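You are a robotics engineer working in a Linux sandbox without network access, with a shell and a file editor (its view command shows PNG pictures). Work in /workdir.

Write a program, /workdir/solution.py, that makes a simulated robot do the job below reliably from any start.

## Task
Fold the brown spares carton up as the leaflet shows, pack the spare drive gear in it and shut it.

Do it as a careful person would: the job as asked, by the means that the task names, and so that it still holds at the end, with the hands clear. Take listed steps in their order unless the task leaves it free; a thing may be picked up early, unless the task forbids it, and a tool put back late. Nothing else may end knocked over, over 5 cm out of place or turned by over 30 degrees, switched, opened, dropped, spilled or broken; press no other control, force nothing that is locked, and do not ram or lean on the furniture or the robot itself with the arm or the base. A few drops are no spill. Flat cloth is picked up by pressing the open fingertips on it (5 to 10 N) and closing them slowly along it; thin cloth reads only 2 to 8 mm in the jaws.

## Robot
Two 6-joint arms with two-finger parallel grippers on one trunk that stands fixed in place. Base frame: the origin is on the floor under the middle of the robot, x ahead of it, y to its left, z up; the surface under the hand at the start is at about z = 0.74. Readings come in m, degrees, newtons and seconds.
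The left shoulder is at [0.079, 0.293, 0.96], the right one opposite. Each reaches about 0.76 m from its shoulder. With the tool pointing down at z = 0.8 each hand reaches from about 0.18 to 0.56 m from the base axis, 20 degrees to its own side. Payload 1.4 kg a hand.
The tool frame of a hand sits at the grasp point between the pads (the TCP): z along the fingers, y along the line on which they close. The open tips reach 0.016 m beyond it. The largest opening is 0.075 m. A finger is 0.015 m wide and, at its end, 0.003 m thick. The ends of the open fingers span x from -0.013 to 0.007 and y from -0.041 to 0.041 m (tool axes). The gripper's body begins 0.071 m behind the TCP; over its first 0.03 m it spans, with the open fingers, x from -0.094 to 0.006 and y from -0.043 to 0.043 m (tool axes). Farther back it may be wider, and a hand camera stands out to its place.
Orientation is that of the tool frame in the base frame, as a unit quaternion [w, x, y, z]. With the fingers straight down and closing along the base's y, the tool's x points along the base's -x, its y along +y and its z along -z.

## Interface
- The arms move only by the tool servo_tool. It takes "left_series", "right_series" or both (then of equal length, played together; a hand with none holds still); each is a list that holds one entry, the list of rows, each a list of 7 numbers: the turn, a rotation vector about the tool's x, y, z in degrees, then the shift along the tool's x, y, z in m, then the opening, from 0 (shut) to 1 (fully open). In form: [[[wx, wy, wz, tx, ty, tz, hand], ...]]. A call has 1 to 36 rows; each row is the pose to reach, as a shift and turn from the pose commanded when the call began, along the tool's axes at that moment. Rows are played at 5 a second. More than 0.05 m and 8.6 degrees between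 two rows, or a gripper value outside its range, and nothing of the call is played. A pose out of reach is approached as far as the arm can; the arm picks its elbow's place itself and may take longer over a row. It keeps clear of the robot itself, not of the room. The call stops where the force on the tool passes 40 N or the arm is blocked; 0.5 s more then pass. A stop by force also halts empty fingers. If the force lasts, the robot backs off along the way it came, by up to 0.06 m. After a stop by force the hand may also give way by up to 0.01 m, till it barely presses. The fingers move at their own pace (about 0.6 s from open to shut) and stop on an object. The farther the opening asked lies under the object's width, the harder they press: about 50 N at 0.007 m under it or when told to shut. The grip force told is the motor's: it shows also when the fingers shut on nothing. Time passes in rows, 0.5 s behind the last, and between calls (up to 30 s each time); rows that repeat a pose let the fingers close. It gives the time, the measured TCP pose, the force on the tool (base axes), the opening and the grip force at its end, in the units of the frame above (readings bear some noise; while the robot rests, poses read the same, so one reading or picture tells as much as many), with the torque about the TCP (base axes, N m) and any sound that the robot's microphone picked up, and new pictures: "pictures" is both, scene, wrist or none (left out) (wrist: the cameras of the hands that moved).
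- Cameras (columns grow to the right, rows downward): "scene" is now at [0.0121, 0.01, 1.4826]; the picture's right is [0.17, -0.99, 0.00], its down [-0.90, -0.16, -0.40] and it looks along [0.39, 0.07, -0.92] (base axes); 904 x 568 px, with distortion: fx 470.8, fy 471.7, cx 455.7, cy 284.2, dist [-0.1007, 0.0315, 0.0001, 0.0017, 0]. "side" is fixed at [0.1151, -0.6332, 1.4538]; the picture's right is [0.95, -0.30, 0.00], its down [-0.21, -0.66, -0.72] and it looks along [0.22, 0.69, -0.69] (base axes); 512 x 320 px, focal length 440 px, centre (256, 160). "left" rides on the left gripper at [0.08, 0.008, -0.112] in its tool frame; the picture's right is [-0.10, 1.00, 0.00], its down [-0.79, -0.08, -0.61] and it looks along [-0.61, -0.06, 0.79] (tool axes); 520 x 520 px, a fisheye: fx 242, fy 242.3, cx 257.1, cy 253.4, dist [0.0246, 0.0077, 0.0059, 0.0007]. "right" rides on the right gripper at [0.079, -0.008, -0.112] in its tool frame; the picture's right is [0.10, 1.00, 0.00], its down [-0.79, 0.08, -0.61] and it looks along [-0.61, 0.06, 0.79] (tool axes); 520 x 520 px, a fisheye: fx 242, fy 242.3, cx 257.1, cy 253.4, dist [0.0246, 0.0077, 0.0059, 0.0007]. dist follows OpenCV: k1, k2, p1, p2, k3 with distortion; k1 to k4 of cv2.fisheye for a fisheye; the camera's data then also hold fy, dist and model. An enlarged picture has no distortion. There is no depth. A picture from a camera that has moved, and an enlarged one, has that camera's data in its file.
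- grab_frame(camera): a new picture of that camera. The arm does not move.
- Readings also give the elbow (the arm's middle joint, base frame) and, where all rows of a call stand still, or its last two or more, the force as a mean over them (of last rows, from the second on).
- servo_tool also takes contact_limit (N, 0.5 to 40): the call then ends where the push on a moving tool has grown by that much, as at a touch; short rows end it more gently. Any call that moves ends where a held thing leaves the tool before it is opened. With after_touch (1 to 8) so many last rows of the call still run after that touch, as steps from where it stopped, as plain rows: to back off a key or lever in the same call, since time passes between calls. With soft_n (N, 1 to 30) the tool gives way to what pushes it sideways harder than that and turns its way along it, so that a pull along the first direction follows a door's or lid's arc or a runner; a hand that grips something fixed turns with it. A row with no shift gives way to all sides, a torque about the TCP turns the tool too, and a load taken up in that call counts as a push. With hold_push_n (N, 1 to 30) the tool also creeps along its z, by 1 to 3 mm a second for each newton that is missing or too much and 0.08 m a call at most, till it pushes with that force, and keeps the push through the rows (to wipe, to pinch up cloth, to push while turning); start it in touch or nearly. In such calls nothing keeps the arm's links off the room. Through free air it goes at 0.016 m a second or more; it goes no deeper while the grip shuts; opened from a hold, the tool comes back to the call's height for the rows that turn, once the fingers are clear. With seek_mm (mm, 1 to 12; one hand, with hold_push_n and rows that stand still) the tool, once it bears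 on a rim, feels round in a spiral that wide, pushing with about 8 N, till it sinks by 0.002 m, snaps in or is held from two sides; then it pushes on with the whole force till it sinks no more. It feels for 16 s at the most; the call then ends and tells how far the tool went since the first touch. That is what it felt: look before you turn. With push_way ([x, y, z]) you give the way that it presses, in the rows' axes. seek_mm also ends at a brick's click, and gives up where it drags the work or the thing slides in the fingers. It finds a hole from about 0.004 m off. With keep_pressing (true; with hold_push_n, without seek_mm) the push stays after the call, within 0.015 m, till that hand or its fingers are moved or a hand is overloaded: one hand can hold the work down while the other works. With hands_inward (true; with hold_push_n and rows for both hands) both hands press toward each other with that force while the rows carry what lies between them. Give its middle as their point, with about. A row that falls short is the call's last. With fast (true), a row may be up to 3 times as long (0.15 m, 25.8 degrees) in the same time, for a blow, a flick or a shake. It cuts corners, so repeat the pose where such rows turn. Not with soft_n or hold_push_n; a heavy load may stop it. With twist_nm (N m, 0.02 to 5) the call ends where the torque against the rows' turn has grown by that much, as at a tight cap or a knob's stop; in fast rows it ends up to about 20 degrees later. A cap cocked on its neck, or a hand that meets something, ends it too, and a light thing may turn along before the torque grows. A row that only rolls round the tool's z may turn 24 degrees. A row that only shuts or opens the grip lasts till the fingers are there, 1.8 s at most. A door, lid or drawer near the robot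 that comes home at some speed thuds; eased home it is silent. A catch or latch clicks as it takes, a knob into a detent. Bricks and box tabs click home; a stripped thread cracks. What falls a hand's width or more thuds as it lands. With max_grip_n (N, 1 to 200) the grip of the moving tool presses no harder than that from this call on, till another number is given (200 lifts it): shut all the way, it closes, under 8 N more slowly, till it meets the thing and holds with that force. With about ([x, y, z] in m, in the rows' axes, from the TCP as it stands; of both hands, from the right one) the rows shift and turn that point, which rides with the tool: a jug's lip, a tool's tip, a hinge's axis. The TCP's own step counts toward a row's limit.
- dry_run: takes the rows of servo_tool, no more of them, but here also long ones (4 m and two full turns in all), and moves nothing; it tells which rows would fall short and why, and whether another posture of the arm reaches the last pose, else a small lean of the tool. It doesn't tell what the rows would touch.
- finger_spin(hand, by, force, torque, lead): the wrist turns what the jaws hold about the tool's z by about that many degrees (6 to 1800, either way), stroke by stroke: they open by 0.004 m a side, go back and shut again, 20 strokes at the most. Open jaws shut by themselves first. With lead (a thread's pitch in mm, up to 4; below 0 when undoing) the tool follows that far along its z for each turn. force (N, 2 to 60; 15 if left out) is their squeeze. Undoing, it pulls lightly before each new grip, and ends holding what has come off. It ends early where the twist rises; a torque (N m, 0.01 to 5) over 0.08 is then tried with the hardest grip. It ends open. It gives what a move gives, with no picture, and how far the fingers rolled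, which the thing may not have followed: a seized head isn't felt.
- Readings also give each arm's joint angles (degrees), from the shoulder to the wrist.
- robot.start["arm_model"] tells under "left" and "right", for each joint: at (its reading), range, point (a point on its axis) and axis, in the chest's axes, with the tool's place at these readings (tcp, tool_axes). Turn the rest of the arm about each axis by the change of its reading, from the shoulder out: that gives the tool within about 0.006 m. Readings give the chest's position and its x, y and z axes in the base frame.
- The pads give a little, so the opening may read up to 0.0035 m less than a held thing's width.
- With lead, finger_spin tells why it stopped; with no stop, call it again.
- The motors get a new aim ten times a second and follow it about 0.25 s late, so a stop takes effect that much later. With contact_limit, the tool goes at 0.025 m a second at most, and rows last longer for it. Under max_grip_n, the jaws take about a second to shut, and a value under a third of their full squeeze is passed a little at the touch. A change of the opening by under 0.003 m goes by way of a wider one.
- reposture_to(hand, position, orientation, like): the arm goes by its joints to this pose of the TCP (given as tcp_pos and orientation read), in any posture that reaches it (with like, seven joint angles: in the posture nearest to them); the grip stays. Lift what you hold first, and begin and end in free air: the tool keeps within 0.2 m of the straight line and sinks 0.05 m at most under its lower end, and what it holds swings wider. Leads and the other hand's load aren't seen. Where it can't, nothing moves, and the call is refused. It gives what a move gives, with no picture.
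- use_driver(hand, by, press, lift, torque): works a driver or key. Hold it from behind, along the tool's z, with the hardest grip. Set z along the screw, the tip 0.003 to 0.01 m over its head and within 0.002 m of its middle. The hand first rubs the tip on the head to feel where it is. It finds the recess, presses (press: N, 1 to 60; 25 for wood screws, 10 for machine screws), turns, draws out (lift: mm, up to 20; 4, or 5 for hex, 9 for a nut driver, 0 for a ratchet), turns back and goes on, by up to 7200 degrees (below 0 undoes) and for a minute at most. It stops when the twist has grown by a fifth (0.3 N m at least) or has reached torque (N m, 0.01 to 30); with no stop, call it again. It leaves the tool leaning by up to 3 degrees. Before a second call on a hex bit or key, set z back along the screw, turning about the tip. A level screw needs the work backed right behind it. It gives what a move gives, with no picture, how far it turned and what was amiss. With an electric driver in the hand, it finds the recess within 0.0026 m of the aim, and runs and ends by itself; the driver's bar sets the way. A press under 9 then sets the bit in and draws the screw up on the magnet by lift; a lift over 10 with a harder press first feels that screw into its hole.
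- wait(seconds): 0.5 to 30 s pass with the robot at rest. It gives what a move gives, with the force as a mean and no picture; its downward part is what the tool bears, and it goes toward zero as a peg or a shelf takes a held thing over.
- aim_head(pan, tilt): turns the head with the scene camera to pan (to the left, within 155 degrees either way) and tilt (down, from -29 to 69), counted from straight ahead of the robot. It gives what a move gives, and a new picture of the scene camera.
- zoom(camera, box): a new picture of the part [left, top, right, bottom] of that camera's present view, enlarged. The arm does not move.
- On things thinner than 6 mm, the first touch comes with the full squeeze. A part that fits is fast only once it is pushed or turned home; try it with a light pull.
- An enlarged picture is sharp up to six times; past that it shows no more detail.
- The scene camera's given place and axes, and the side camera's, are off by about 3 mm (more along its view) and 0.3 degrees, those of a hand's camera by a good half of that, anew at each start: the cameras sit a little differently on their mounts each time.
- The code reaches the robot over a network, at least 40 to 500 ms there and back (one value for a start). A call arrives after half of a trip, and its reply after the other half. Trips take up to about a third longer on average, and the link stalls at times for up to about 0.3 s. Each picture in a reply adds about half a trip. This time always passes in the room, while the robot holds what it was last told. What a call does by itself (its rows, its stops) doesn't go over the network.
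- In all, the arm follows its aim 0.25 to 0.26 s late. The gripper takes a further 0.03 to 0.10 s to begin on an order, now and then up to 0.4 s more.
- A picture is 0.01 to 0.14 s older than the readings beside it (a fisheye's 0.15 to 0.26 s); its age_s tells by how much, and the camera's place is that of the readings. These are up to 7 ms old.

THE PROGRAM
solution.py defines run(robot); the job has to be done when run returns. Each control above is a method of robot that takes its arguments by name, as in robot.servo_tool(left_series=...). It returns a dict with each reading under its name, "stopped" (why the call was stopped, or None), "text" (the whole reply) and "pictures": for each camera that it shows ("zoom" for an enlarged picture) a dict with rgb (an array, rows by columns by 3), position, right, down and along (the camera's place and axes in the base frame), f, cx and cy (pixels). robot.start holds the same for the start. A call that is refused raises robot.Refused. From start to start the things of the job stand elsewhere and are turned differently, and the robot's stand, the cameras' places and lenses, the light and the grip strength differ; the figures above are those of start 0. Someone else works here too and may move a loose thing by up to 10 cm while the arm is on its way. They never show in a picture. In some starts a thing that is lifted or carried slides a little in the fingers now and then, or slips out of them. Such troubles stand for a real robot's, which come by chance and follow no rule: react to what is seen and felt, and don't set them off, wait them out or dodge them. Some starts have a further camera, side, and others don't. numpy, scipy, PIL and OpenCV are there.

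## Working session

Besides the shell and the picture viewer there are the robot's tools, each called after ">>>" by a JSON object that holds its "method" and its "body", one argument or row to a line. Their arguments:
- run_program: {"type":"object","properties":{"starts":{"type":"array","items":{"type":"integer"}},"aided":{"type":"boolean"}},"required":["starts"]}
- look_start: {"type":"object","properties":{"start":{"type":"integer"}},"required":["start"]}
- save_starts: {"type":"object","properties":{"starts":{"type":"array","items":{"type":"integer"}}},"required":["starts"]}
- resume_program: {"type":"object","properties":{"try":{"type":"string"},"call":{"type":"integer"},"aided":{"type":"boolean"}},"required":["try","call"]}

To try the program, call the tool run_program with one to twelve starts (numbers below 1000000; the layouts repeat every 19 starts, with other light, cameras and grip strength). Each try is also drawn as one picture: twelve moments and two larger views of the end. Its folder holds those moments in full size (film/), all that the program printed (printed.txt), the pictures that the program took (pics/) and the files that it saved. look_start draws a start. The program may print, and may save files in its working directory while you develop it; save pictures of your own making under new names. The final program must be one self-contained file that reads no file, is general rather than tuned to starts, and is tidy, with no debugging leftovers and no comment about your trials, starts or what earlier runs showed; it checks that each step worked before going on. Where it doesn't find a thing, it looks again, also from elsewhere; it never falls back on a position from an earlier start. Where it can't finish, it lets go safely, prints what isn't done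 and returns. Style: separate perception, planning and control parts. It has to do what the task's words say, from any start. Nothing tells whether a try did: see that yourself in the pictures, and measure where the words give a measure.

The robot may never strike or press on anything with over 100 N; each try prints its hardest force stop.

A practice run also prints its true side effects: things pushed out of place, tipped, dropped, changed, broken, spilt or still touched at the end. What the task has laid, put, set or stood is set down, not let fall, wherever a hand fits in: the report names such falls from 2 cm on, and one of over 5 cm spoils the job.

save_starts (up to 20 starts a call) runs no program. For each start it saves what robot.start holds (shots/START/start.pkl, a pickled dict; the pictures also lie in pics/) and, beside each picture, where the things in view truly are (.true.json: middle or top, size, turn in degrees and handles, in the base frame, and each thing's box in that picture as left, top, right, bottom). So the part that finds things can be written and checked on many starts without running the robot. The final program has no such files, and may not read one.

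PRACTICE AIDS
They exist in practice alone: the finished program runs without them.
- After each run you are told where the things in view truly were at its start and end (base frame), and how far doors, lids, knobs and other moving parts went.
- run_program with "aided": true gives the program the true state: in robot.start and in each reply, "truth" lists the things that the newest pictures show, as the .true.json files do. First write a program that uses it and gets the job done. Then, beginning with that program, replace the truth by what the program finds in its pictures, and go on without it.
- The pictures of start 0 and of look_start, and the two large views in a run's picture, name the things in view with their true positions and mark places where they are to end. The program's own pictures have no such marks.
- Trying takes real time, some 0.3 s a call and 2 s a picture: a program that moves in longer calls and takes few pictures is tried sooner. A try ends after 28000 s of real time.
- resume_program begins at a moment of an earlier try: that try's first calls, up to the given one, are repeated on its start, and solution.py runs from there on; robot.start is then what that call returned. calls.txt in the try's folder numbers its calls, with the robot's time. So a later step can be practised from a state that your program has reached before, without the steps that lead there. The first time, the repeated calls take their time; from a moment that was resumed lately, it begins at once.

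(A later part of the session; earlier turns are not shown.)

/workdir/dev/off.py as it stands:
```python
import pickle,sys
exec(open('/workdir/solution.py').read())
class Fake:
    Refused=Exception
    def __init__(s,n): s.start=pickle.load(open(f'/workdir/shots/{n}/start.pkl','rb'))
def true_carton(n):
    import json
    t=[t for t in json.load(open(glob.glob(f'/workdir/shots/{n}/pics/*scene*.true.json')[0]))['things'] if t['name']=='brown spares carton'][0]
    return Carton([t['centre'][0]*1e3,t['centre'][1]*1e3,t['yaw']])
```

```bash
cd /workdir; cat src/d_planning.py
```

```text
# ================================================================== planning

TIP = 15.5


def attitude(camera, lean=(0, 0)):
    """A hand's axes: its camera towards this bearing, its wrist leaning so far to x and y."""
    up = unit(np.r_[np.tan(np.radians(lean)), 1])
    axis = np.cross(Z, up)
    tilt = np.degrees(np.arccos(up[2])) / max(np.linalg.norm(axis), 1e-9)
    return rotation(axis * tilt) @ rotation(Z * camera) @ np.diag([1.0, -1, -1])


def looking(eye, target, bearing):
    """The pose of a camera at eye that looks at target, the picture's top towards bearing."""
    along = unit(target - eye)
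    right = unit(np.cross(along, np.r_[cos_sin(bearing), 0]))
    return pose_of(np.c_[right, np.cross(along, right), along], eye)


class Site:
    """The carton's axes as the plans use them: x always towards the robot.

    With the lid on the robot's left these are mirrored, and the arms swap parts.
    """

    def __init__(self, carton):
        self.near = 1 if cos_sin(carton.place[2])[0] < 0 else -1
        self.pose = carton.pose @ np.diag([self.near, 1, 1, 1])

    def named(self, name):
        """The carton's name for a panel that is named by its side in the site."""
        return name if isinstance(name, str) else (name[0], name[1] * self.near)

    def hand(self, pose):
        return self.pose @ pose @ np.diag([1, self.near, 1, 1])

    def aim(self, tip, axes, width, finger=None, force=(0, 0, 0), rows=1):
        """The aim that has a fingertip's lowest pad corner at tip.

        finger says to which side that finger lies; without it tip is between the two.
        """
        side = 0 if finger is None else np.sign(axes[:, 1] @ finger)
        corner = .5 - 5 * np.clip(axes[2, 0] / .1, -1, 1)
        pose = self.hand(pose_of(axes, tip - axes @ (corner, side * width / 2, TIP)))
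        force = self.pose[:3, :3] @ force
        return Aim(pose, width, np.r_[force, np.cross(carried(self.pose, tip) - pose[:3, 3], force)], rows)

    def local(self, point):
        return carried(np.linalg.inv(self.pose), point)


def panel_pose(name, folds):
    """Where a panel is in the site's axes with these creases folded."""
    return Carton((0, 0, 0), {**dict.fromkeys(PANELS, 0), **folds}).panel_poses(np.eye(4))[name]


def raised(aim, height, width=None):
    return Aim(nudged(aim.pose, np.r_[Z * height, 0, 0, 0]), aim.width if width is None else width)


def drawn_back(aim, height):
    """The aim raised by this height, leaning half as far as the hand does."""
    way = Z - aim.pose[:3, 2]
    return Aim(nudged(aim.pose, np.r_[way * height / way[2], 0, 0, 0]), aim.width)


def lowest_tip(pose, width):
    corners = [(x, y * (width / 2 + thick), TIP) for x in (-4.5, 5.5) for y in (1, -1) for thick in (0, 2)]
    corners = carried(pose, corners)
    return corners[corners[:, 2].argmin()]


def parking(arm):
    axes = attitude(180 + 45 * arm.side, (0, 0))
    return Aim(pose_of(axes, (270, 430 * arm.side, TABLE + 170)), OPEN)


def towards_base(arm, point):
    way = arm.points[0] - point
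    return np.degrees(np.arctan2(way[1], way[0]))


def hovering_aim(arm, place, turn, least_lean):
    """The most upright open hand at this place, leaning towards its base as far as needed."""
    bearing = towards_base(arm, place)
    for lean in np.arange(least_lean, 46, 5):
        aim = Aim(pose_of(attitude(bearing + turn, lean * np.array(cos_sin(bearing))), place), OPEN)
        if is_possible(arm, aim):
            return aim
    return None


def is_possible(arm, aim):
    """Whether the arm reaches the aim at ease and clear of the robot's body."""
    joints = arm.joints_for(aim)
    return arm.margin(joints) > 5 and joints[2] > 30 and arm.nearest(joints, aim.width) > BODY


# Places on the blank's front and back edges that two hands can take it between.
GRIP_EDGES = [((0, -175.5), (0, 275.3))] + [
    pair for s in (1, -1) for pair in (((s * 103, -117.3), (s * 103, 117.3)),
                                       ((s * 50, -178.3), (s * -45, 275.3)))]


def edge_grip(place, edges, end, stance, gap=0.0, force=(0, 0, 0)):
    """The aim that has a pad at the blank's front (end -1) or back (end 1) edge."""
    x, y = edges[end > 0]
    camera, lean_x, lean_y = stance
    return Site(Carton(place)).aim((x, y + end * gap, 0), attitude(camera, (lean_x, end * lean_y)),
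                                   45, end * Y, force)


def slide_plan(place, goal, arms, choices):
    """How to slide the blank to the goal, or as far as can be: its places, the edges, the stances."""
    step = np.r_[goal[:2] - place[:2], wrapped(goal[2] - place[2])]
    leans = ((0, 10), (-12, 10), (-22, 10), (10, 15), (20, 20), (32, 25))

    def stances(places, edges, end):
        for camera in (0, 180):
            ends = [next(((camera, *lean) for lean in leans
                          if is_possible(arms[end], edge_grip(at, edges, end, (camera, *lean)))), None)
                    for at in (places[0], places[-1])]
            if all(ends):
                return np.linspace(*ends, len(places))
        return None

    for share in (1, .6, .3):
        count = 2 + int(share * (np.linalg.norm(step[:2]) + 4 * abs(step[2])) / 45)
        places = np.linspace(place, place + step * share, count)
        for edges in choices:
            chosen = {end: stances(places, edges, end) for end in arms}
            if all(stance is not None for stance in chosen.values()):
                return places, edges, chosen
    raise Trouble('the blank lies where the hands cannot take it')


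class Hinge:
    """A place along a crease, in the site's axes, for fingers that fold its panel."""

    def __init__(self, point, way, up=Z):
        self.point, self.way, self.up = np.array(point, float), way, up

    def axes(self, angle):
        """The way along the panel and the way that it is folded on, at this angle."""
        cos, sin = cos_sin(angle)
        return cos * self.way + sin * self.up, cos * self.up - sin * self.way

    def outside(self, angle, radius, clear=0.0):
        along, onward = self.axes(angle)
        return self.point + along * radius - onward * (CARD / 2 + clear)


class Pinch:
    """One hand starts a fold on the table.

    One fingertip presses the card down behind the crease, the other pad takes the
    panel by its edge, and the hand tilts about the first.
    """

    CLEAR = 9
    LEVEL = -3.8
    PRESS = 23

    def __init__(self, site, hinge, span, behind, camera):
        self.site, self.hinge, self.span, self.behind, self.camera = site, hinge, span + behind, behind, camera

    def at(self, tilt, gap, press=0.0, rows=1):
        way = self.hinge.way
        axes = rotation(np.cross(way, Z) * tilt) @ attitude(self.camera)
        heel = self.hinge.point - way * (self.behind + 3) + Z * (CARD / 2 - SINK * press)
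        return self.site.aim(heel, axes, gap + 6, -way, -Z * press, rows)._replace(width=gap)

    def touching(self):
        return self.at(-2.4, self.span + self.CLEAR)

    def pressing(self):
        return self.at(self.LEVEL, self.span + self.CLEAR, self.PRESS, 3)

    def shut(self, gap, tilts):
        return [self.at(tilt, gap, self.PRESS)._replace(width=gap - 9) for tilt in tilts]

    def release(self, tilt, gap):
        return [self.at(tilt, gap + 3, 6, 2), raised(self.at(tilt, gap + self.CLEAR), 3),
                raised(self.at(tilt / 2, OPEN), 14), raised(self.touching(), 85, OPEN)]


class Scoop:
    """The stroke with which one pad takes a half-raised panel by its edge and bends it over."""

    def __init__(self, site, hinge, length, moment, axes, width=40):
        self.site, self.hinge, self.length, self.moment = site, hinge, length, moment
        self.axes, self.width = axes, width

    def at(self, angle, overlap, share=1.0, clear=0.0):
        """The pad reaches so far past the panel's edge; once the panel is upright, its tip bears on it."""
        along, onward = self.hinge.axes(angle)
        if angle < 90:
            tip = self.hinge.outside(angle, self.length) - Z * overlap + self.hinge.way * (clear - overlap / 20)
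            force = self.moment / self.length * onward - np.interp(angle, (30, 70), (4, 0)) * along
        else:
            tip = self.hinge.outside(angle, self.length - overlap, clear)
            force = self.moment / (self.length - overlap) * onward
        return self.site.aim(tip, self.axes, self.width, self.hinge.way, share * force)

    def overlap(self, rest):
        return min(18, self.length * cos_sin(rest)[1] - 3)

    def ready(self, rest):
        return self.at(rest, self.overlap(rest), 0, 10)

    def bend(self, rest, top):
        first = self.overlap(rest)
        angles = np.linspace(rest, top, round((top - rest) / 11))
        return ([self.at(rest, first, .3), self.at(rest, first)]
                + [self.at(angle, np.interp(angle, (55, 85), (first, 18))) for angle in angles])

    def release(self, top):
        path = [self.at(angle, 18, 0) for angle in np.linspace(top - 10, 55, 6)]
        return path + [raised(path[-1], 70)]


class Clamp:
    """A panel's edge between the pads; the hand turns with it and steadies the panel that it hangs on.

    On the flat blank the fingertips are at tip, the wrist lies towards back and the camera towards camera.
    """

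    def __init__(self, site, name, folds, tip, back, camera):
        self.site, self.name, self.folds = site, name, folds
        self.back = np.r_[back, 0]
        across = np.cross(Z, self.back)
        across *= np.sign(across[:2] @ camera)
        self.pose = pose_of(np.c_[across, np.cross(across, self.back), -self.back],
                            np.r_[tip, CARD / 2] + self.back * TIP)

    def at(self, angle, width, out=0.0):
        local = nudged(self.pose, np.r_[self.back * out, 0, 0, 0])
        return Aim(self.site.hand(panel_pose(self.name, {**self.folds, self.name: angle}) @ local), width)

    def turn(self, start, stop):
        return [self.at(angle, 0) for angle in np.linspace(start, stop, 2 + int(abs(stop - start) / 7.4))[1:]]


def ear_clamp(site, s, end, outward):
    """The grip on an ear's top edge, the hand's camera looking out along the ear or back along it."""
    cos, sin = cos_sin(15 if outward else 0)
    return Clamp(site, ('front ear' if end < 0 else 'back ear', s), {('side', s): 88},
                 (s * 109, end * (106 if outward else 101)), (s * cos, end * sin), (0, end if outward else -end))


def wing_clamp(site, s, folds, outward):
    """The grip on a wing's upper edge, the hand's camera looking out along the wing or back along it."""
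    cos, sin = cos_sin(15 if outward else 10)
    return Clamp(site, ('wing', s), folds, (s * 107, 192), (s * sin, cos), (s if outward else -s, 0))


def flap_clamp(site, folds):
    cos, sin = cos_sin(12)
    return Clamp(site, 'flap', folds, (10, 253), (sin, cos), (1, 0))


def wall_grip(site, width, height=30.0, lean=0.0):
    """The grip on the finished front wall, by which the tray is held and moved."""
    return site.aim((10, -58.1, height), attitude(0, (lean, 0)), width)


def hinge_of(name, folds):
    panel = PANELS[name]
    pose = panel_pose(panel.parent, folds)
    return Hinge(carried(pose, Carton.crease(name)[0] + X * 10), pose[:3, :3] @ panel.way, pose[:3, 2])


class Push:
    """Shut fingers push on the outside of the panels at the front (end -1) or at the back (end 1).

    The hand leans outward, so that the back of its upper finger is a ramp for a panel's edge.
    """

    TAPER = 10.5

    def __init__(self, site, end):
        self.site, self.end = site, end

    def at(self, corner, lean, force=(0, 0), width=0, rows=2):
        """The aim that has the outer corner of the upper fingertip there."""
        cos, sin = cos_sin(lean)
        return self.site.aim(corner - 3 * np.array([0, -self.end * cos, sin]), attitude(0, (0, self.end * lean)),
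                             width, -self.end * Y, (0, -self.end * force[0], force[1]), rows)

    def under(self, name, folds, length, overlap, lean, push, clear=0.0):
        """The fingers reach so far past the free edge of a panel."""
        hinge, angle = hinge_of(name, folds), folds[name]
        along, onward = hinge.axes(angle)
        ramp = np.array([0, self.end * cos_sin(lean - self.TAPER)[1], cos_sin(lean - self.TAPER)[0]])
        if ramp @ onward > 0:
            corner = hinge.outside(angle, length) - overlap * ramp
            onward = unit(np.array([0, -self.end * ramp[2], abs(ramp[1])]) + onward / 2)
        else:
            corner = hinge.outside(angle, length - overlap)
        return self.at(corner + self.end * Y * clear, lean, (-self.end * push * onward[1], push * onward[2]))

    def lift(self, wall, name, length, rest, push, flex):
        """Get under the raised last panel and carry it up until the wall stands."""
        first = np.clip((length * cos_sin(rest)[1] - 7.5) / cos_sin(50 - self.TAPER)[0], 5, 14)
        flat = {name: rest}
        path = [self.under(name, flat, length, first, 50, 0, 16), self.under(name, flat, length, first, 50, push)]
        for angle in np.linspace(8, 90, 11):
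            folds = {other: flat.get(other, 0) + turn * min(1, angle / 16) for other, turn in flex.items()}
            path.append(self.under(name, {**folds, wall: angle}, length, np.interp(angle, (8, 40), (first, 14)),
                                   np.interp(angle, (45, 90), (50, 38)), push))
        return path

    def tip_over(self):
        """With the front wall standing, turn the inner wall in and reach one finger back over the wall."""
        path = [self.under('inner wall', {'front wall': 90, 'inner wall': angle}, 52, 14, lean, 4)
                for angle, lean in ((45, 30), (58, 20), (70, 10), (82, 0))]
        return path + [self.at(np.array([10, -21, 70]), 0, (1.5, -4), width) for width in (12, 24, 36, 48, 60, 64)]

    def roll_down(self):
        """The inner finger takes the inner wall down while the outer one keeps the front wall upright."""
        return [self.at(np.array([10, y + 3, z]), 0, force, width) for y, z, width, force in (
            (-23, 58, 60, (1.5, -4)), (-25, 46, 48, (0, -4)), (-30, 36, 36, (0, -4)), (-36, 28, 28, (0, -6)),
            (-43, 22, 20, (0, -4)), (-49, 19, 13, (0, 0)), (-53.2, 18, 8, (0, 0)))]
```

```bash
cd /workdir; cat src/e_job.py
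```

```text
# =================================================================== the job

class Job:
    def __init__(self, robot):
        self.rig = Rig(robot)
        self.carton = None
        self.sightings, self.places = [], []

    @property
    def site(self):
        return Site(self.carton)

    @property
    def front(self):
        """The arm at the front wall's end of the carton."""
        return self.rig.left if self.site.near > 0 else self.rig.right

    @property
    def back(self):
        """The arm at the lid's end of the carton."""
        return self.rig.right if self.site.near > 0 else self.rig.left

    def park(self, arms=None):
        self.rig.swing({arm: parking(arm) for arm in arms or self.rig.arms}, settle=1)

    def find_blank(self):
        view = self.rig.look()
        place, covered = search_blank(view)
        if covered < .5:
            raise Trouble('the flat carton is not to be seen')
        self.carton = Carton(place)
        fit_carton(self.carton, [view], (20, 20, 5), reach=8)

    def sight(self, observer, view, reading, reach):
        """Keep for the calibration where this picture shows its camera to be."""
        fit = fit_carton(self.carton.copy(), [view], (0, 0, 0), reach=reach)
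        if sum(fit.found.values()) < 60:
            return
        spread = np.linalg.inv(fit.information[3:, 3:] + np.diag(view.doubt ** -2)) + np.diag(observer.SCATTER ** 2)
        camera = np.linalg.inv(self.carton.pose) @ view.pose
        weight = np.linalg.cholesky(np.linalg.inv(spread)).T
        self.sightings.append(Sighting(observer, reading, camera, weight, len(self.places) - 1))

    def calibrate(self, postures):
        """Look at the flat blank from these postures and learn the arms' errors from it."""
        rig = self.rig
        known = bool(self.sightings)
        self.places.append(self.carton.place.copy())
        view = rig.scene_view(rig.scene, (6, .6))
        self.sight(rig.head, view, camera_pose(rig.scene), 5)
        for aims in postures:
            rig.swing(aims, settle=1, pictures='wrist')
            for arm in aims:
                rig.check_mount(arm)
                self.sight(arm, rig.hand_view(arm, (12, 5)), arm.joints, 12 if known else 30)
        self.places, misses = calibrate([*rig.arms, rig.head], self.sightings, self.places)
        self.carton.place = self.places[-1].copy()
        for arm in rig.arms:
            arm.aim = Aim(arm.true_pose(arm.commanded), arm.aim.width)
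        print('calibration', np.abs(misses).max(1), [(a.errors[:6], a.errors[12:], a.mount[:3, 3]) for a in rig.arms], rig.head.errors, self.carton.place)

    def survey(self):
        self.park()
        self.rig.robot.aim_head(pan=0, tilt=66)
        self.find_blank()
        middle = carried(self.carton.pose, Y * 50)
        postures = []
        for turn, lean in ((70, 0), (-70, 15)):
            aims = {}
            for arm in self.rig.arms:
                for away in range(140, 400, 40):
                    tip = np.array([np.clip(middle[0], 300, 350), middle[1] + arm.side * away, TABLE + 120])
                    aims[arm] = hovering_aim(arm, tip, turn * arm.side, lean)
                    if aims[arm]:
                        break
            postures.append({arm: aim for arm, aim in aims.items() if aim})
        self.calibrate(postures)

    def slide(self, goal, choices):
        """Take the blank between the two hands' pads and, with the tips just off the table, move it."""
        rig, arms = self.rig, {-1: self.front, 1: self.back}
        places, edges, stances = slide_plan(self.carton.place, goal, arms, choices)

        def grips(i, gap=0.0, squeeze=0.0, height=0.0):
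            aims = {arm: edge_grip(places[i], edges, end, stances[end][i], gap, -end * squeeze * Y)
                    for end, arm in arms.items()}
            return {arm: raised(aim, height)._replace(load=aim.load, rows=2) for arm, aim in aims.items()}

        def follow(*steps):
            rig.move({arm: [aims[arm] for aims in steps] for arm in arms.values()}, stride=15)

        rig.swing(grips(0, 7, 0, 70))
        rig.feel_for(grips(0, 7))
        follow(grips(0, 7), grips(0, 0, 2), grips(0, 0, 6))
        say('squeezed', *[tipinfo(self.site, arm) for arm in arms.values()])
        follow(*[grips(i, 0, 6, 7) for i in range(len(places))])
        say('moved', *[tipinfo(Site(Carton(places[-1])), arm) for arm in arms.values()])
        follow(grips(-1, 0, 4, 4), grips(-1, 2, 0, 4), grips(-1, 12, 0, 6), grips(-1, 12, 0, 70))
        self.carton.place = places[-1]

    def bring_to(self, ahead, choices, find):
        """Slide the carton until it lies squarely in front of the robot, so far ahead."""
        goal = np.array([ahead, 0, 90 + 90 * self.site.near])
        for _ in range(6):
            miss = self.carton.place - goal
            if abs(miss[0]) < 7 and abs(miss[1]) < 20 and abs(wrapped(miss[2])) < 4:
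                return
            self.slide(goal, choices)
            self.park()
            find()
            say('slid', self.carton.place)
        raise Trouble('the carton does not slide to where it can be folded')

    def arrange(self):
        self.bring_to(300, GRIP_EDGES, self.find_blank)
        site = self.site
        postures = []
        for x, y, camera, lean in ((-30, 120, 145, (-10, 10)), (0, 130, 90, (0, 0)), (30, 110, 0, (5, 20)), (-60, 100, 90, (-12, 25)), (20, 120, -40, (-15, 15))):
            postures.append({self.back: site.aim((x, y + 30, 90), attitude(camera - 15, lean), OPEN),
                             self.front: site.aim((x, -y, 90), attitude(15 - camera, np.multiply(lean, (1, -1))), OPEN)})
        self.calibrate(postures)
        self.observe()

    def observe(self, loose=(), arms=None):
        """Look at the carton with the hands out of the way; the loose creases may have turned."""
        self.park(arms)
        view = self.rig.look_closely(carried(self.carton.pose, Y * 40), 560)
        dump(self, view, loose)
        fit = fit_carton(self.carton, [view], (8, 8, 3), dict.fromkeys(loose, 10), reach=20)
        say('seen', self.carton.place, {k: round(self.carton.folds[k]) for k in loose})

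    def hold(self, arm, spot, axes, force, width=0, height=CARD):
        """Pin the carton to the table with the fingertips."""
        def pressing(share):
            return self.site.aim((*spot, height + SINK * share * force[2]), axes, width, None,
                                 np.multiply(force, (share > .9, share > .9, share)), 2 if share else 1)

        self.rig.swing({arm: drawn_back(pressing(0), 85)})
        self.rig.move({arm: [raised(pressing(0), 6), pressing(0), pressing(.6), pressing(1)]}, settle=1)

    def withdraw(self, arm, height=85):
        rest = raised(arm.aim, 2)._replace(rows=2)
        self.rig.move({arm: [rest, drawn_back(rest, height)]})

    def let_set(self, name, angle):
        """Keep a crease bent while the card sets, and note how far it will spring back."""
        self.rig.robot.wait(seconds=7)
        self.carton.folds[self.site.named(name)] = rest = .63 * angle - 5
        return rest

    def break_crease(self, name, arm, hinge, length, camera, behind=5):
        """Pinch a panel up from the table until it stays raised enough to get a finger under it."""
        rig = self.rig
        for _ in range(8):
            rest = self.carton.folds[name]
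            if rest > 16.5:
                return rest
            pinch = Pinch(self.site, hinge, length * cos_sin(rest)[0], behind, camera)
            rig.swing({arm: raised(pinch.touching(), 85)})
            rig.feel_for({arm: pinch.touching()})
            try:
                rig.move({arm: [pinch.pressing()]})
                rig.move({arm: pinch.shut(pinch.span, [pinch.LEVEL])}, max_grip_n=13 if rest < 5 else 10, settle=4)
                say('shut', arm.width, pinch.span)
                rig.move({arm: pinch.shut(arm.width, np.linspace(3, 31, 5))}, settle=20)
                say('tilted', arm.width)
                rig.move({arm: pinch.release(31, arm.width)})
                self.carton.folds[name] = rest / 2 + 14
            except Trouble:
                rig.move({arm: [raised(arm.aim, 4, OPEN)._replace(rows=3), raised(pinch.touching(), 85, OPEN)]})
            self.observe([name])
        raise Trouble('a panel does not come up from the table')

    def raise_side(self, s):
        rig, worker, holder = self.rig, self.front, self.back
        side = self.site.named(('side', s))
        rest = self.break_crease(side, worker, Hinge((s * 76.5, 10, CARD / 2), s * X), 55, -90)
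        scoop = Scoop(self.site, Hinge((s * 76.5, -33, CARD / 2), s * X), 55, 175, attitude(-90, (3 * s, -12)))
        rig.swing({worker: raised(scoop.ready(rest), 85)})
        if s < 0:
            self.hold(holder, (30, 48), attitude(-60, (5, 25)), (-4, 0, -25))
        else:
            self.hold(holder, (-10, 48), attitude(0, (10, 28)), (4, 0, -25))
        rig.move({worker: [scoop.ready(rest)]})
        rig.move({worker: scoop.bend(rest, 155)})
        say('bent', tipinfo(self.site, worker))
        self.let_set(('side', s), 142)
        rig.move({worker: scoop.release(155)})
        self.withdraw(holder)
        self.observe([side])

    def far_side(self):
        self.raise_side(-1)

    def near_side(self):
        self.bring_to(361, GRIP_EDGES[:1], self.observe)
        self.raise_side(1)

    def turn_panel(self, arm, clamp, top, away=60, **changed):
        """Take a panel by its edge, bend it to top, let it set and bring it back to where it rests."""
        rig, start = self.rig, self.carton.folds[self.site.named(clamp.name)]
        rig.swing({arm: clamp.at(start, 50, away)})
        rig.move({arm: [clamp.at(start, 50), clamp.at(start, 0)]}, settle=4, max_grip_n=18)
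        say('clamped', tipinfo(self.site, arm))
        if not 1 < arm.width < 5:
            raise Trouble('a panel is not where the fingers shut')
        rig.move({arm: clamp.turn(start, top)})
        say('turned', tipinfo(self.site, arm))
        rest = self.let_set(clamp.name, top)
        rig.move({arm: clamp.turn(top, rest) + [clamp.at(rest, 30)._replace(rows=3), clamp.at(rest, 30, away)]})
        say('let go')

    def fold_ears(self, end):
        worker, holder = (self.front, self.back) if end < 0 else (self.back, self.front)
        ears = [self.site.named(('front ear' if end < 0 else 'back ear', s)) for s in (-1, 1)]
        self.carton.folds.update(dict.fromkeys(ears, -8))
        self.hold(holder, (0, 185 if end < 0 else -152), attitude(end * 60, (-14.3, -end * 23.8)), (0, 0, -22), 60)
        self.turn_panel(worker, ear_clamp(self.site, -1, end, True), 146)
        self.turn_panel(worker, ear_clamp(self.site, 1, end, True), 55)
        self.turn_panel(worker, ear_clamp(self.site, 1, end, False), 146)
        self.withdraw(holder)
        self.observe(ears)

    def front_ears(self):
        self.bring_to(EARS_AT, GRIP_EDGES[:1], self.observe)
        self.fold_ears(-1)

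    def back_ears(self):
        self.fold_ears(1)

    def crease_front(self):
        self.break_crease('inner wall', self.front, Hinge((10, -123.4, CARD / 2), -Y), 52, 0, 1)

    def front_wall(self):
        rig, worker, holder = self.rig, self.front, self.back
        push = Push(self.site, -1)
        SITE[0] = self.site
        path = push.lift('front wall', 'inner wall', 52, self.carton.folds['inner wall'], 3.5, {'inner wall': 12})
        rig.swing({worker: raised(path[0], 80)})
        self.hold(holder, (15, 20), attitude(40, (3, 35)), (0, -3, -24))
        rig.move({worker: path[:1]})
        for part in (path[1:4], path[4:7], path[7:10], path[10:], push.tip_over()[:4], push.tip_over()[4:]):
            rig.move({worker: part}, max_grip_n=45)
            say('lift', tipinfo(self.site, worker))
        rig.work(worker, push.roll_down())
        rig.move({worker: [wall_grip(self.site, 0, 22)]}, settle=4)
        say('pinched', tipinfo(self.site, worker))
        self.withdraw(holder)
        self.park([holder])
        rig.move({worker: [wall_grip(self.site, 0, 22)]}, max_grip_n=5)
        rig.move({worker: [wall_grip(self.site, 0, 18, 32)]}, settle=1)
        say('leaned', tipinfo(self.site, worker))
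        self.hold(holder, (-58, -54.5), attitude(45, (-15, 27)), (0, 0, -26), height=58.1)
        say('pressed', tipinfo(self.site, holder))
        for _ in range(2):
            rig.robot.wait(seconds=3)
            say('waited', tipinfo(self.site, holder))
        rig.move({worker: [wall_grip(self.site, 0, 18, 32)]}, settle=4, max_grip_n=25)
        say('pinched', tipinfo(self.site, worker))
        rig.robot.wait(seconds=5)
        self.withdraw(holder, 50)
        say('unpressed', tipinfo(self.site, worker))
        rig.move({worker: [wall_grip(self.site, 20, 18, 32)._replace(rows=3)]})
        say('opened')
        rig.move({worker: [wall_grip(self.site, 20, 90, 32)]})
        self.carton.folds.update(dict.fromkeys(['front wall', 'wall top', 'inner wall'], 90))
        self.carton.folds.update({(kind, s): 90 for kind in ('side', 'front ear') for s in (1, -1)})
        self.observe()
        if SPY.folds()['FW'] < 80:
            raise Trouble('dev')

    def crease_flap(self):
        self.break_crease('flap', self.back, Hinge((10, 229.6, CARD / 2), Y), 45.7, 0)

    def take_tray(self):
        self.rig.swing({self.front: wall_grip(self.site, 45, 90)})
        self.rig.move({self.front: [wall_grip(self.site, 45), wall_grip(self.site, 0)]}, settle=4, max_grip_n=35)
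        self.rig.move({self.front: [wall_grip(self.site, 0, 28)]})
        say('tray', tipinfo(self.site, self.front))

    def shift_tray(self, ahead, aside, turn, loose):
        """Carry the held tray to a place, aside towards the front hand and turned as seen in the site."""
        near, before = self.site.near, self.site
        self.park([self.back])
        self.carton.place = np.array([ahead, aside * near, 90 + (90 + turn) * near], float)
        self.rig.move({self.front: [wall_grip(before, 0, 31.5), wall_grip(self.site, 0, 31.5),
                                    wall_grip(self.site, 0, 28)]}, stride=12, twist=4)
        self.observe(loose, [self.back])

    def back_wall(self):
        rig, worker = self.rig, self.back
        push = Push(self.site, 1)
        path = push.lift('back wall', 'flap', 45.7, self.carton.folds['flap'], 1.8, {'flap': 5, 'lid': 9})
        path.append(push.under('flap', {'back wall': 90, 'lid': 17, 'flap': self.carton.folds['flap'] + 7}, 45.7, 14, 35, 2))
        rig.swing({worker: raised(path[0], 80)})
        self.take_tray()
        rig.move({worker: path[:1]})
        for part in (path[1:4], path[4:7], path[7:10], path[10:]):
            rig.move({worker: part})
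            say('lift', tipinfo(self.site, worker))
        self.let_set('back wall', 91)
        folds = {'lid': 3, 'flap': self.carton.folds['flap']}
        rig.move({worker: [push.under('flap', {**folds, 'back wall': angle}, 45.7, 14, 45, 0, clear)
                           for angle, clear in ((80, 0), (65, 0), (50, 0), (48, 50))]})
        say('let go')
        self.carton.folds['lid'] = 3

    def wings(self):
        def slope():
            return {name: self.carton.folds[name] for name in ('back wall', 'lid')}

        self.shift_tray(345, 40, -18, ['back wall', 'lid'])
        self.turn_panel(self.back, wing_clamp(self.site, -1, slope(), False), 152, 100)
        self.shift_tray(365, 40, 12, ['back wall', 'lid', self.site.named(('wing', -1))])
        self.turn_panel(self.back, wing_clamp(self.site, 1, slope(), True), 90, 100)
        self.turn_panel(self.back, wing_clamp(self.site, 1, slope(), False), 152, 100)
        self.observe(['back wall', 'lid', ('wing', 1), ('wing', -1)], [self.back])

    def flap(self):
        rig, arm, folds = self.rig, self.back, self.carton.folds
        start, low = folds['flap'], 30 - folds['lid']

        def at(wall, angle, width, out=0):
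            return flap_clamp(self.site, {'back wall': wall, 'lid': folds['lid']}).at(angle, width, out)

        rig.swing({arm: at(folds['back wall'], start, 50, 60)})
        rig.move({arm: [at(folds['back wall'], start, width) for width in (50, 0)]}, settle=4, max_grip_n=25)
        say('clamped', tipinfo(self.site, arm))
        rig.move({arm: [at(*angles, 0) for angles in np.linspace((folds['back wall'], start), (low, 90), 10)]})
        say('turned', tipinfo(self.site, arm))
        rest = self.let_set('flap', 90)
        rig.move({arm: [at(*angles, 0) for angles in np.linspace((low, 90), (folds['back wall'], rest), 6)]
                  + [at(folds['back wall'], rest, 30)._replace(rows=3), at(folds['back wall'], rest, 30, 50)]})
        self.shift_tray(348, 20, 0, ['back wall', 'lid', 'flap'])
        rig.move({self.front: [wall_grip(self.site, 30)._replace(rows=3), wall_grip(self.site, 30, 90)]})
        self.observe(['back wall', 'lid', 'flap', ('wing', 1), ('wing', -1)])

SITE = [None]
EARS_AT = 340
```

```bash
cd /workdir; cat src/z_harness.py src/zz_exp.py; cat dev/sim.py dev/guard.py
```

```text
# ---- development harness (not part of the final program)
import pickle, glob, os, time, traceback
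np.set_printoptions(precision=1, suppress=True, linewidth=200)
SHORT={'left front ear':'LFE','right front ear':'RFE','left back ear':'LBE','right back ear':'RBE','left side':'LS','right side':'RS','front wall':'FW','wall top':'WT','inner wall':'IW','back wall':'BW','lid':'LID','lid flap':'FL','left lid wing':'LW','right lid wing':'RW'}
KEY={'LFE':('front ear',-1),'RFE':('front ear',1),'LBE':('back ear',-1),'RBE':('back ear',1),'LS':('side',-1),'RS':('side',1),'FW':'front wall','WT':'wall top','IW':'inner wall','BW':'back wall','LID':'lid','FL':'flap','LW':('wing',-1),'RW':('wing',1)}
class Spy:
    def __init__(s,robot,calls=0): s.r=robot; s.calls=calls; s.start=robot.start; s.Refused=robot.Refused; s.T={}; s.take(robot.start); s.record=[]
    def take(s,r):
        if 'clock' in r: s.last=r
        for t in r.get('truth',[]) or []: s.T[t['name']]=t
    def __getattr__(s,k):
        def call(**kw):
            r=getattr(s.r,k)(**kw); s.calls+=1
            if k!='dry_run':
                s.take(r)
                extra=[l for l in r['text'].split('\n') if not l.startswith(('stops so','left_','right_','clock','chest','head pan','truth')) and 'joints allow' not in l and l.strip() and 'picture' not in l]
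                if extra and k=='servo_tool' or r.get('stopped'): print('  NOTE',s.calls,r.get('stopped'),[e[:160] for e in extra])
            return r
        return call
    def folds(s): return {v:s.T['brown spares carton '+k]['now'] for k,v in SHORT.items() if 'brown spares carton '+k in s.T}
    def truth(s):
        c=s.T.get('brown spares carton')
        return (f"{np.array(c['centre'])*1e3} {c['yaw']} t{c['tilt']} " if c else '')+' '.join(f'{k}={v:.0f}' for k,v in s.folds().items() if abs(v)>.5)
SPY=None
SAID={}
def say(*a):
    c=SPY.T.get('brown spares carton'); now={k:round(v) for k,v in SPY.folds().items()}
    if c: now['@']=tuple(int(round(v*1e3)) for v in c['centre'])+(round(c['yaw'])%360,c['tilt'])
    full=a[0].startswith(('CHECK','FAIL'))
    print(f"[{SPY.calls}]",*a,'|',*[f'{k}={v}' for k,v in now.items() if (v if full else SAID.get(k,0)!=v)],flush=True); SAID.update(now)
def tipinfo(site,arm): return f"tip {site.local(lowest_tip(arm.pose,arm.width))} off {site.pose[:3,:3].T@(arm.pose[:3,3]-arm.aim.pose[:3,3])} F {site.pose[:3,:3].T@arm.felt} w {arm.width:.1f}"
def dump(job,view,loose=()):
    with open(f'view{SPY.calls:03d}.pkl','wb') as f: pickle.dump((view.picture,view.pose,view.pivot,job.carton.place,job.carton.folds,SPY.folds(),SPY.T,list(loose)),f)
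_vinit=View.__init__
def vinit(s,picture,*a,**k): _vinit(s,picture,*a,**k); s.picture=picture
View.__init__=vinit
class Pk(pickle.Pickler):
    def persistent_id(s,o): return 'robot' if isinstance(o,Spy) else None
    def reducer_override(s,o):
        if isinstance(o,type) and globals().get(o.__name__) is o and o.__module__==Arm.__module__: return eval,(f'__import__("builtins").DEVG["{o.__name__}"]',)
        return NotImplemented
class Up(pickle.Unpickler):
    def persistent_load(s,k): return SPY
import builtins; builtins.DEVG=globals()
def mark(r): return f"{r['clock']:.1f}_{r['left_tcp_pos'][0]:.3f}_{r['right_tcp_pos'][1]:.3f}"
def checkpoint(job,index,name):
    SPY.wait(seconds=.5); r=SPY.last
    with open(f'/workdir/state/{mark(r)}.pkl','wb') as f: Pk(f).dump((job,index,SPY.calls,SPY.T,np.r_[r['clock'],r['left_tcp_pos'],r['right_tcp_pos']]))
    say('CHECKPOINT after',name,'call',SPY.calls)
LOG=[]
_play=Rig.play
def play(self,rows,aims,**kw):
    try: _play(self,rows,aims,**kw)
    finally:
        for a in self.arms: LOG.append((a.name,a in rows,a.commanded,a.joints,np.degrees(0)+a.chain(a.joints)[1],a.felt,np.array(self.reading[a.name+'_ft_torque'])))
Rig.play=play
def run(robot):
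    global SPY
    SPY=Spy(robot); first=0
    if robot.start['clock']>1:
        r=robot.start; key=np.r_[r['clock'],r['left_tcp_pos'],r['right_tcp_pos']]
        fs=sorted(glob.glob('/workdir/state/*.pkl'),key=lambda f:(round(np.abs((np.array(os.path.basename(f)[:-4].split('_'),float)-key[[0,1,5]])*[.002,1,1]).sum(),4),-os.path.getmtime(f)))
        job,first,SPY.calls,T,k=Up(open(fs[0],'rb')).load(); SPY.T={**T,**SPY.T}; print('resumed',fs[0],(k-key)*1e3)
    else: job=Job(SPY)
    try:
        for i,name in list(enumerate(STAGES))[first:]:
            t=time.process_time(); (getattr(job,name)() if hasattr(job,name) else globals()[name](job)); print(f'  cpu {time.process_time()-t:.1f}'); checkpoint(job,i+1,name)
    except Exception as e: say('FAILED',repr(e),[f'{f.name}:{f.lineno}' for f in traceback.extract_tb(e.__traceback__)])
    pickle.dump(LOG,open('log.pkl','wb'))
STAGES=['survey','arrange','far_side','near_side','front_ears','back_ears','crease_front','front_wall','crease_flap','back_wall','wings','flap']
exec(open('/workdir/dev/off.py').read()); exec(open('/workdir/dev/guard.py').read())
EXTRA=np.array([-1.2,-2.7,-3.,2.5,9.4,23.5,-17.5,0.,8.])
def fplay(self,rows,aims,**kw):
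    tr={a:a.playable(t) for a,t in rows.items()}; n=max(map(len,tr.values())); worst=(999,); body=999; far=0; mg=(99,)
    for i in range(n):
        J={a:(tr[a][min(i,len(tr[a])-1)][0],tr[a][min(i,len(tr[a])-1)][2]) if a in tr else (a.commanded,a.aim.width) for a in self.arms}
        worst=min(worst,gap(self.left,*J[self.left],self.right,*J[self.right],EXTRA,True))
        for a in tr:
            S=spheres(a,*J[a]); S=S[S[:,4]<5]; body=min(body,(S[:,0]-S[:,3]).min()); far=max(far,(S[:,0]+S[:,3]-np.maximum(S[:,2]-TABLE,0)*.25).max())
            m=np.minimum(J[a][0]-a.limits[:,0],a.limits[:,1]-J[a][0]); m[2]=min(m[2],J[a][0][2]-25); mg=min(mg,(m.min(),a.name[0]+str(m.argmin()+1)))
    for a in tr: a.commanded=a.joints=tr[a][-1][0]; a.width=max(2.5,tr[a][-1][2])
    for a,aim in aims.items(): a.aim=aim
    fr=[f for f in traceback.extract_stack() if f.name not in('fplay','move','swing','<module>')][-1]
    flag='!!' if worst[0]<20 or body<165 or mg[0]<8 else '  '
    if flag=='!!' or VERB: print(f'{flag} {fr.name}:{fr.lineno} rows {n} gap {worst[0]:.0f}{worst[1:]} body {body:.0f} far {far:.0f} margin {mg[0]:.0f} {mg[1]}')
VERB=True
Rig.play=fplay
Rig.feel_for=lambda self,aims:self.move({a:[m] for a,m in aims.items()})
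def say(*a): pass
class SPY:
    folds=staticmethod(lambda:{"FW":90})
class Rob(Fake):
    def __getattr__(s,k): return lambda **kw:None
def fake_job(place,n=13):
    job=Job(Rob(n)); job.carton=Carton(place)
    for a in job.rig.arms: a.aim=parking(a); a.commanded=a.joints=a.joints_for(a.aim)
    return job
def hand_points(width,skip=0,fingers=(1,-1)):
    P=[]
    for h in np.arange(skip,87,3.):
        x0=-5.5-.93*min(h,80); th=np.interp(h,(0,27,73,87),(3,8,26,26))
        xs=np.linspace(x0,6.5,int((6.5-x0)/4)+2); ts=np.linspace(0,th,int(th/4)+2)
        for s in fingers:
            P+=[(x,s*(width/2+t),TIP-h) for x in xs for t in (0,th)]+[(x,s*(width/2+t),TIP-h) for x in (x0,6.5) for t in ts]
    P+=[(x,y,z) for x in np.arange(-94,7,5) for y in np.arange(-43,44,4.3) for z in (-71,)]+[(x,y,z) for x in (-94,6) for y in np.arange(-43,44,4.3) for z in (-80,-90,-101)]
    P+=[(x,y,z) for x in np.arange(-94,7,5) for y in (-43,43) for z in (-80,-90,-101)]+[(x,y,z) for x in (20,35,50,65,80,95) for y in (-20,0,20) for z in (-98,-130) if x>60 or y==0]
    return np.array(P)
def card_gap(carton,aim,skip=10,names=None,fingers=(1,-1)):
    P=carried(aim.pose,hand_points(aim.width,skip,fingers)); out={}
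    for name,pose in carton.panel_poses().items():
        if names and name not in names: continue
        q=carried(np.linalg.inv(pose),P); st,_,_,n=sides_of(PANELS[name].outline)
        a=(q[:,:2]@n.T-(st*n).sum(1)).max(1); b=np.abs(q[:,2]-1.5)-1.5
        out[name]=np.where((a>0)&(b>0),np.hypot(a,b),np.maximum(a,b)).min()
    return out
def worst(d): k=min(d,key=d.get); return round(d[k],1),k
def folded(place,**k):
    c=Carton(place)
    for n,v in k.items(): c.folds[KEY[n]]=v
    return c
def arms_gap(job,wa,W,ha,Hd):
    jw,jh=W.joints_for(wa),Hd.joints_for(ha)
    if W.margin(jw)<0 or Hd.margin(jh)<0: return -99
    return gap(W,jw,wa.width,Hd,jh,ha.width,EXTRA)
Job.observe=lambda self,loose=(),arms=None:self.park(arms)
def _ff(self,aims): self.move({a:[m] for a,m in aims.items()}); return {a:a.felt[2]-4 for a in aims}
Rig.feel_for=_ff
def link_poses(arm,joints):
    pose=np.eye(4); out=[]
    for point,axis,angle in zip(arm.points,arm.axes,joints-arm.zero):
        pose=pose@turn_about(point,axis*angle); out.append(pose)
    return out
def spheres(arm,joints,width):
    L=link_poses(arm,joints); T=L[5]@arm.tool; P=[carried(L[i],arm.points[i]) for i in range(6)]
    S=[]
    def add(k,pts,r):
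        for p in np.atleast_2d(pts): S.append((*p,r,k))
    for s in (1,-1):
        add(0,carried(T,[(0,s*(width/2+3),8),(-8,s*(width/2+4),-12)]),10)
        add(0,carried(T,[(-6,s*(width/2+6),-35),(-30,s*(width/2+6),-35),(-6,s*(width/2+6),-58),(-30,s*(width/2+6),-58),(-55,s*(width/2+6),-58)]),14)
    add(1,carried(T,[(x,y,-88) for x in (-76,-44,-12) for y in (-25,0,25)]),20)
    add(2,carried(T,[(80,8*arm.side,-116)]),20); add(3,carried(T,[(20,4*arm.side,-112),(50,6*arm.side,-112)]),9)
    add(4,carried(T,[(-44,0,z) for z in (-115,-140,-165)]),32)
    a5=L[4][:3,:3]@arm.axes[4]; a4=L[3][:3,:3]@arm.axes[3]
    add(5,[P[4]],25); add(6,[P[4]-a5*75],25); add(7,[P[3]+a4*20,P[3]-a4*20],36)
    add(8,[P[3]+(P[2]-P[3])*t for t in np.linspace(.15,1,7)],35)
    return np.array(S)
def gap(a,ja,wa,b,jb,wb,extra=np.zeros(9),which=False):
    A,B=spheres(a,ja,wa),spheres(b,jb,wb)
    d=np.linalg.norm(A[:,None,:3]-B[None,:,:3],axis=2)-(A[:,3]+extra[A[:,4].astype(int)])[:,None]-(B[:,3]+extra[B[:,4].astype(int)])[None]
    i,j=np.unravel_index(d.argmin(),d.shape)
    return (d.min(),int(A[i,4]),int(B[j,4])) if which else d.min()
```

```bash
cd /workdir; cat dev/t20.py; echo ------; cat dev/t15.py; echo -----; cat dev/t9.py; echo ----; cat dev/off.py; tail -60 runs/044_start8/printed.txt; nproc
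```

```text
exec(open('/workdir/dev/sim.py').read())
job=fake_job([340,0,180]); W,H=job.back,job.front
def ev(place,s,outward,a0,a1,away,tilt,states=((40,-4),(44,3),(50,6))):
    c=Carton(place); site=Site(c); jh=H.joints_for(wall_grip(site,9,28)); m=(H.margin(jh),'H'); body=H.nearest(jh,9) if jh is not None else 0; far=0; g=999
    if jh is None: return None
    for bw,lid in states:
        cos,sin=cos_sin(tilt)
        cl=Clamp(site,('wing',s),{'back wall':bw,'lid':lid},(s*107,192),(s*sin,cos),(s if outward else -s,0))
        rest=.63*a1-5; j=None
        for a in [cl.at(a0,50,away),cl.at(a0,50)]+[cl.at(t,3) for t in np.linspace(a0,a1,4)[1:]]+[cl.at(rest,30,away)]:
            j=W.joints_for(a,j)
            if j is None: return None
            mm=np.minimum(j-W.limits[:,0],W.limits[:,1]-j); mm[2]=min(mm[2],j[2]-20); m=min(m,(mm.min(),int(mm.argmin()+1)))
            S=spheres(W,j,a.width); S=S[S[:,4]<5]; body=min(body,(S[:,0]-S[:,3]).min()); far=max(far,(S[:,0]+S[:,3]-np.maximum(S[:,2]-TABLE,0)*.25).max())
            g=min(g,gap(W,j,a.width,H,jh,9,EXTRA))
    S=spheres(H,jh,9); S=S[S[:,4]<5]; far=max(far,(S[:,0]+S[:,3]-np.maximum(S[:,2]-TABLE,0)*.25).max())
    return round(min(m[0],body-165,465-far+10,g-10)),round(m[0]),m[1],round(body),round(far),round(g)

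for tag,s,o,a0,a1 in (('single',1,False,0,152),('far',-1,False,0,152)):
 for lid in (15,30,45):
  R=[]
  for turn in (-60,-45,-30,-15):
    for ahead in (290,320,350):
      for aside in (0,50,100):
        for tilt in (0,15):
          r=ev((ahead,aside,180+turn),s,o,a0,a1,50,tilt,((42,lid-4),(48,lid+4)))
          if r: R.append((r,turn,ahead,aside,tilt))
  print(tag,lid); [print('  ',r) for r in sorted(R,key=lambda r:-r[0][0])[:3]]
------
exec(open('/workdir/dev/sim.py').read())
def tipinfo(*a): pass
import io,contextlib,re
for X0 in (320,330,340,350):
  EARS_AT=X0
  job=fake_job([300,0,178]); job.bring_to=lambda a,*r:job.carton.place.__setitem__(0,a)
  for n in STAGES[2:]:
    b=io.StringIO()
    with contextlib.redirect_stdout(b):
        try: getattr(job,n)()
        except Trouble as e: print('T',e)
    v=np.array(re.findall(r'gap (-?\d+).*body (\d+) far (\d+) margin (-?\d+)',b.getvalue()),float)
    print(X0,n,'gap %d body %d far %d margin %d'%(v[:,0].min(),v[:,1].min(),v[:,2].max(),v[:,3].min()), 'TROUBLE' if 'T the' in b.getvalue() else '')
-----
exec(open('/workdir/dev/sim.py').read())
def tipinfo(*a): pass
VERB=False
for yaw in (178,2):
  print('yaw',yaw); job=fake_job([335 if sys.argv[1:] else 300,0,yaw]); job.bring_to=lambda a,*r:job.carton.place.__setitem__(0,a)
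  for n in (sys.argv[1:] or STAGES[STAGES.index("far_side"):]): print(n); (getattr(job,n)() if hasattr(job,n) else globals()[n](job))
----
import pickle,sys
exec(open('/workdir/solution.py').read())
class Fake:
    Refused=Exception
    def __init__(s,n): s.start=pickle.load(open(f'/workdir/shots/{n}/start.pkl','rb'))
def true_carton(n):
    import json
    t=[t for t in json.load(open(glob.glob(f'/workdir/shots/{n}/pics/*scene*.true.json')[0]))['things'] if t['name']=='brown spares carton'][0]
    return Carton([t['centre'][0]*1e3,t['centre'][1]*1e3,t['yaw']])
resumed /workdir/state/501.7_0.267_-0.436.pkl [ 0.   0.   0.1  0.1  0.2 -0.1 -0.1]
[181] lift tip [   6.2 -149.    46.8] off [1.2 4.1 4.2] F [-0.8 -0.7 -3.8] w 0.0 | LFE=86 RFE=86 LBE=85 RBE=86 LS=84 RS=85 FW=17 WT=6 IW=28 @=(341, 8, 741, 181, 0)
[182] lift tip [   6.1 -121.4   76.8] off [1.  3.8 3.1] F [-1.3 -2.  -2.3] w 0.0 | FW=38 WT=8 IW=32
[183] lift tip [  5.1 -84.7  94.3] off [0.1 3.6 1.9] F [ 3.2 -2.1 -0.1] w 0.0 | FW=62
[184] lift tip [  4.2 -44.6  95.4] off [-0.8  2.7  1.4] F [ 2.8 -2.1  1.1] w 0.0 | LFE=89 RFE=89 LS=83 RS=84 FW=85
[185] lift tip [ 12.3 -23.4  70.1] off [-2.6  5.4  0. ] F [ 2.7 -2.1  3.2] w 0.0 | LFE=91 RFE=91 FW=90 WT=14 IW=68
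[186] lift tip [ 12.4 -83.8  67.7] off [-2.8  5.9 -1.7] F [-2.4  3.3  1.6] w 64.1 | LFE=89 RFE=89 FW=86 WT=11 IW=78
[187]   work tip [ 13.7 -79.7  60.3] off [-1.4  5.   3. ] F [ 3.5 -5.3 11. ] w 60.1 | FW=85 IW=86
[188]   work tip [ 13.7 -74.1  45.8] off [-1.3  0.8 -0.1] F [-0.8 -0.8  3.5] w 47.9 | LS=85 RS=85 IW=108
[189]   work tip [ 14.  -67.3  35.3] off [-0.9  0.9 -0.6] F [-0.9  1.4  3.2] w 36.4 | LFE=90 RFE=90 FW=90 WT=10 IW=122
[190]   work tip [ 14.3 -34.4  31.3] off [-0.6 -0.6  3.3] F [-0.6  0.2  9.1] w 28.4 | LS=86 RS=86 WT=17 IW=126
[191]   work tip [  5.2 -41.7  27.5] off [ 0.1 -0.9  5.7] F [-1.7 -0.9 16. ] w 20.5 | WT=31
[192]   work tip [  5.7 -47.   24.3] off [ 0.6 -0.9  5.4] F [-1.2 -1.4  9.7] w 15.1 | LS=87 RS=87 WT=44 IW=124
[193]   work tip [  5.6 -52.9  22.7] off [ 0.6 -2.   4.8] F [-5.1 -0.4 10.6] w 9.0 | FW=91 WT=55 IW=123
[194] pinched tip [  5.1 -53.6  23.2] off [ 0.1 -1.5  1.3] F [-0.8  0.1  2.8] w 8.3 | LS=88 RS=88 FW=90 WT=57 IW=122
[198] leaned tip [ 11.2 -51.7  18.2] off [ 1.  -0.1  0.2] F [-1.3  0.7  0. ] w 9.0 | WT=60 IW=120 @=(341, 6, 742, 180, 0)
  NOTE 200 None ['heard: click, click']
[200] pressed tip [-68.2 -51.3  52.9] off [-8.3  1.9 -2.2] F [-1.6  0.7 26.9] w 0.0 | LS=89 RS=89 WT=80 IW=100 @=(340, 5, 742, 180, 0)
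[201] waited tip [-68.2 -51.3  52.9] off [-8.3  1.9 -2.2] F [-1.6  0.7 26.9] w 0.0 |
[202] waited tip [-68.2 -51.3  52.9] off [-8.3  1.9 -2.2] F [-1.6  0.7 26.9] w 0.0 |
[203] pinched tip [ 11.2 -64.3  17.9] off [ 1.2  0.3 -0.1] F [-2.   2.6 -0.3] w 9.0 |
[205] unpressed tip [ 11.1 -64.9  18. ] off [ 1.1 -0.3  0. ] F [-0.4 -0.  -1.3] w 9.0 |
[206] opened | WT=79
[209] seen [334.8  -2.6 179.5] {} |
  cpu 0.6
[210] CHECKPOINT after front_wall call 210 | LFE=90 RFE=90 LBE=85 RBE=86 LS=89 RS=89 FW=90 WT=79 IW=100 @=(340, 5, 742, 180, 0)
   touch right -0.7 5.9
[215] shut 49.0 50.7 | @=(339, 1, 742, 180, 0)
[216] tilted 40.0 | RBE=85 FL=13 @=(339, 3, 742, 180, 0)
[219] seen [332.1   1.1 179.4] {'flap': 10} | @=(337, 8, 741, 180, 0)
   touch right 0.1 6.4
[224] shut 52.900000000000006 50.0727122524094 | @=(337, 5, 742, 180, 0)
[225] tilted 42.8 | FL=14 @=(337, 7, 742, 180, 0)
[228] seen [331.    2.9 179.4] {'flap': 12} | @=(335, 10, 742, 180, 0)
   touch right 0.3 5.8
[233] shut 46.1 49.7495048426574 | @=(335, 5, 742, 180, 0)
[234] tilted 43.9 | FL=51
[237] seen [329.    3.  179.3] {'flap': 28} | FL=26 @=(333, 10, 742, 180, 0)
  cpu 0.7
[238] CHECKPOINT after crease_flap call 238 | LFE=90 RFE=90 LBE=85 RBE=85 LS=89 RS=89 FW=90 WT=79 IW=100 FL=26 @=(333, 10, 742, 180, 0)
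[242] tray tip [  4.9 -50.6  30.6] off [-0.2  1.2  2.6] F [-0.4  0.3  4.1] w 8.6 | IW=102 @=(333, 8, 741, 180, 0)
[244] lift tip [  6.  238.2  88.8] off [1.  0.1 1.6] F [-1.9  3.3 -2.4] w 0.0 | LID=11 FL=34 @=(333, 8, 742, 180, 0)
[245] lift tip [ 15.2 184.7 151.9] off [ 0.3 -0.2  0.7] F [-0.6  2.7 -1. ] w 0.0 | LID=14 @=(333, 9, 742, 180, 0)
[246] lift tip [ 14.  110.5 188.1] off [-0.9  0.   0.4] F [-0.1  0.8  0.2] w 0.0 | LBE=87 RBE=87 BW=61 LID=13 FL=35 @=(333, 9, 741, 180, 0)
[247] lift tip [ 13.5   6.5 184.8] off [-1.4 -2.   2. ] F [1.7 1.7 0.5] w 0.0 | LBE=90 RBE=90 BW=90 LID=15 FL=37
[249] let go | LBE=86 RBE=86 BW=45 LID=4 FL=27
  cpu 0.2
[250] CHECKPOINT after back_wall call 250 | LFE=90 RFE=90 LBE=86 RBE=86 LS=89 RS=89 FW=90 WT=79 IW=102 BW=45 LID=4 FL=27 @=(333, 9, 741, 180, 0)
[254] seen [342.4  38.2 162.6] {'back wall': 45, 'lid': 3} | WT=78 BW=44 @=(349, 45, 742, 163, 0)
[256] clamped tip [-111.8  153.1   94.3] off [-0.3  0.4  0.4] F [ 0.6  0.2 -0.6] w 2.2 | BW=45 LID=2 @=(349, 46, 742, 163, 0)
[257] turned tip [-40.2 152.8  98.7] off [ 3.5  8.5 -5.2] F [-0.9  3.6  1.1] w 3.6 | BW=37 LID=6 FL=4 LW=149 @=(348, 47, 741, 162, 0)
[259] let go | BW=42 LID=4 FL=14 LW=88 @=(349, 47, 741, 163, 0)
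[263] seen [364.2  35.1 191. ] {'back wall': 50, 'lid': -11, ('wing', -1): 86} | @=(369, 44, 741, 192, 0)
[265] clamped tip [113.2 160.9  85.7] off [ 1.   3.1 -0.6] F [ 1.2 -0.7  0.1] w 2.9 | BW=43 LID=-3 FL=16 RW=1 @=(369, 44, 742, 192, 0)
[266] turned tip [ 75.5 143.6 109.9] off [ 0.4  4.6 -4.7] F [ 3.8 -0.5 -0.4] w 2.5 | BW=44 LID=-9 FL=-13 RW=88 @=(370, 48, 742, 192, 0)
[268] let go | BW=41 LID=-2 FL=-3 RW=51 @=(370, 49, 741, 193, 0)
[268] FAILED Trouble('the right hand cannot reach where it is needed') ['run:1473', 'wings:1383', 'turn_panel:1269', 'swing:693', 'swing_to:555'] | LFE=90 RFE=90 LBE=86 RBE=86 LS=89 RS=89 FW=90 WT=78 IW=102 BW=41 LID=-2 FL=-3 LW=88 RW=51 @=(370, 49, 741, 193, 0)
2
```

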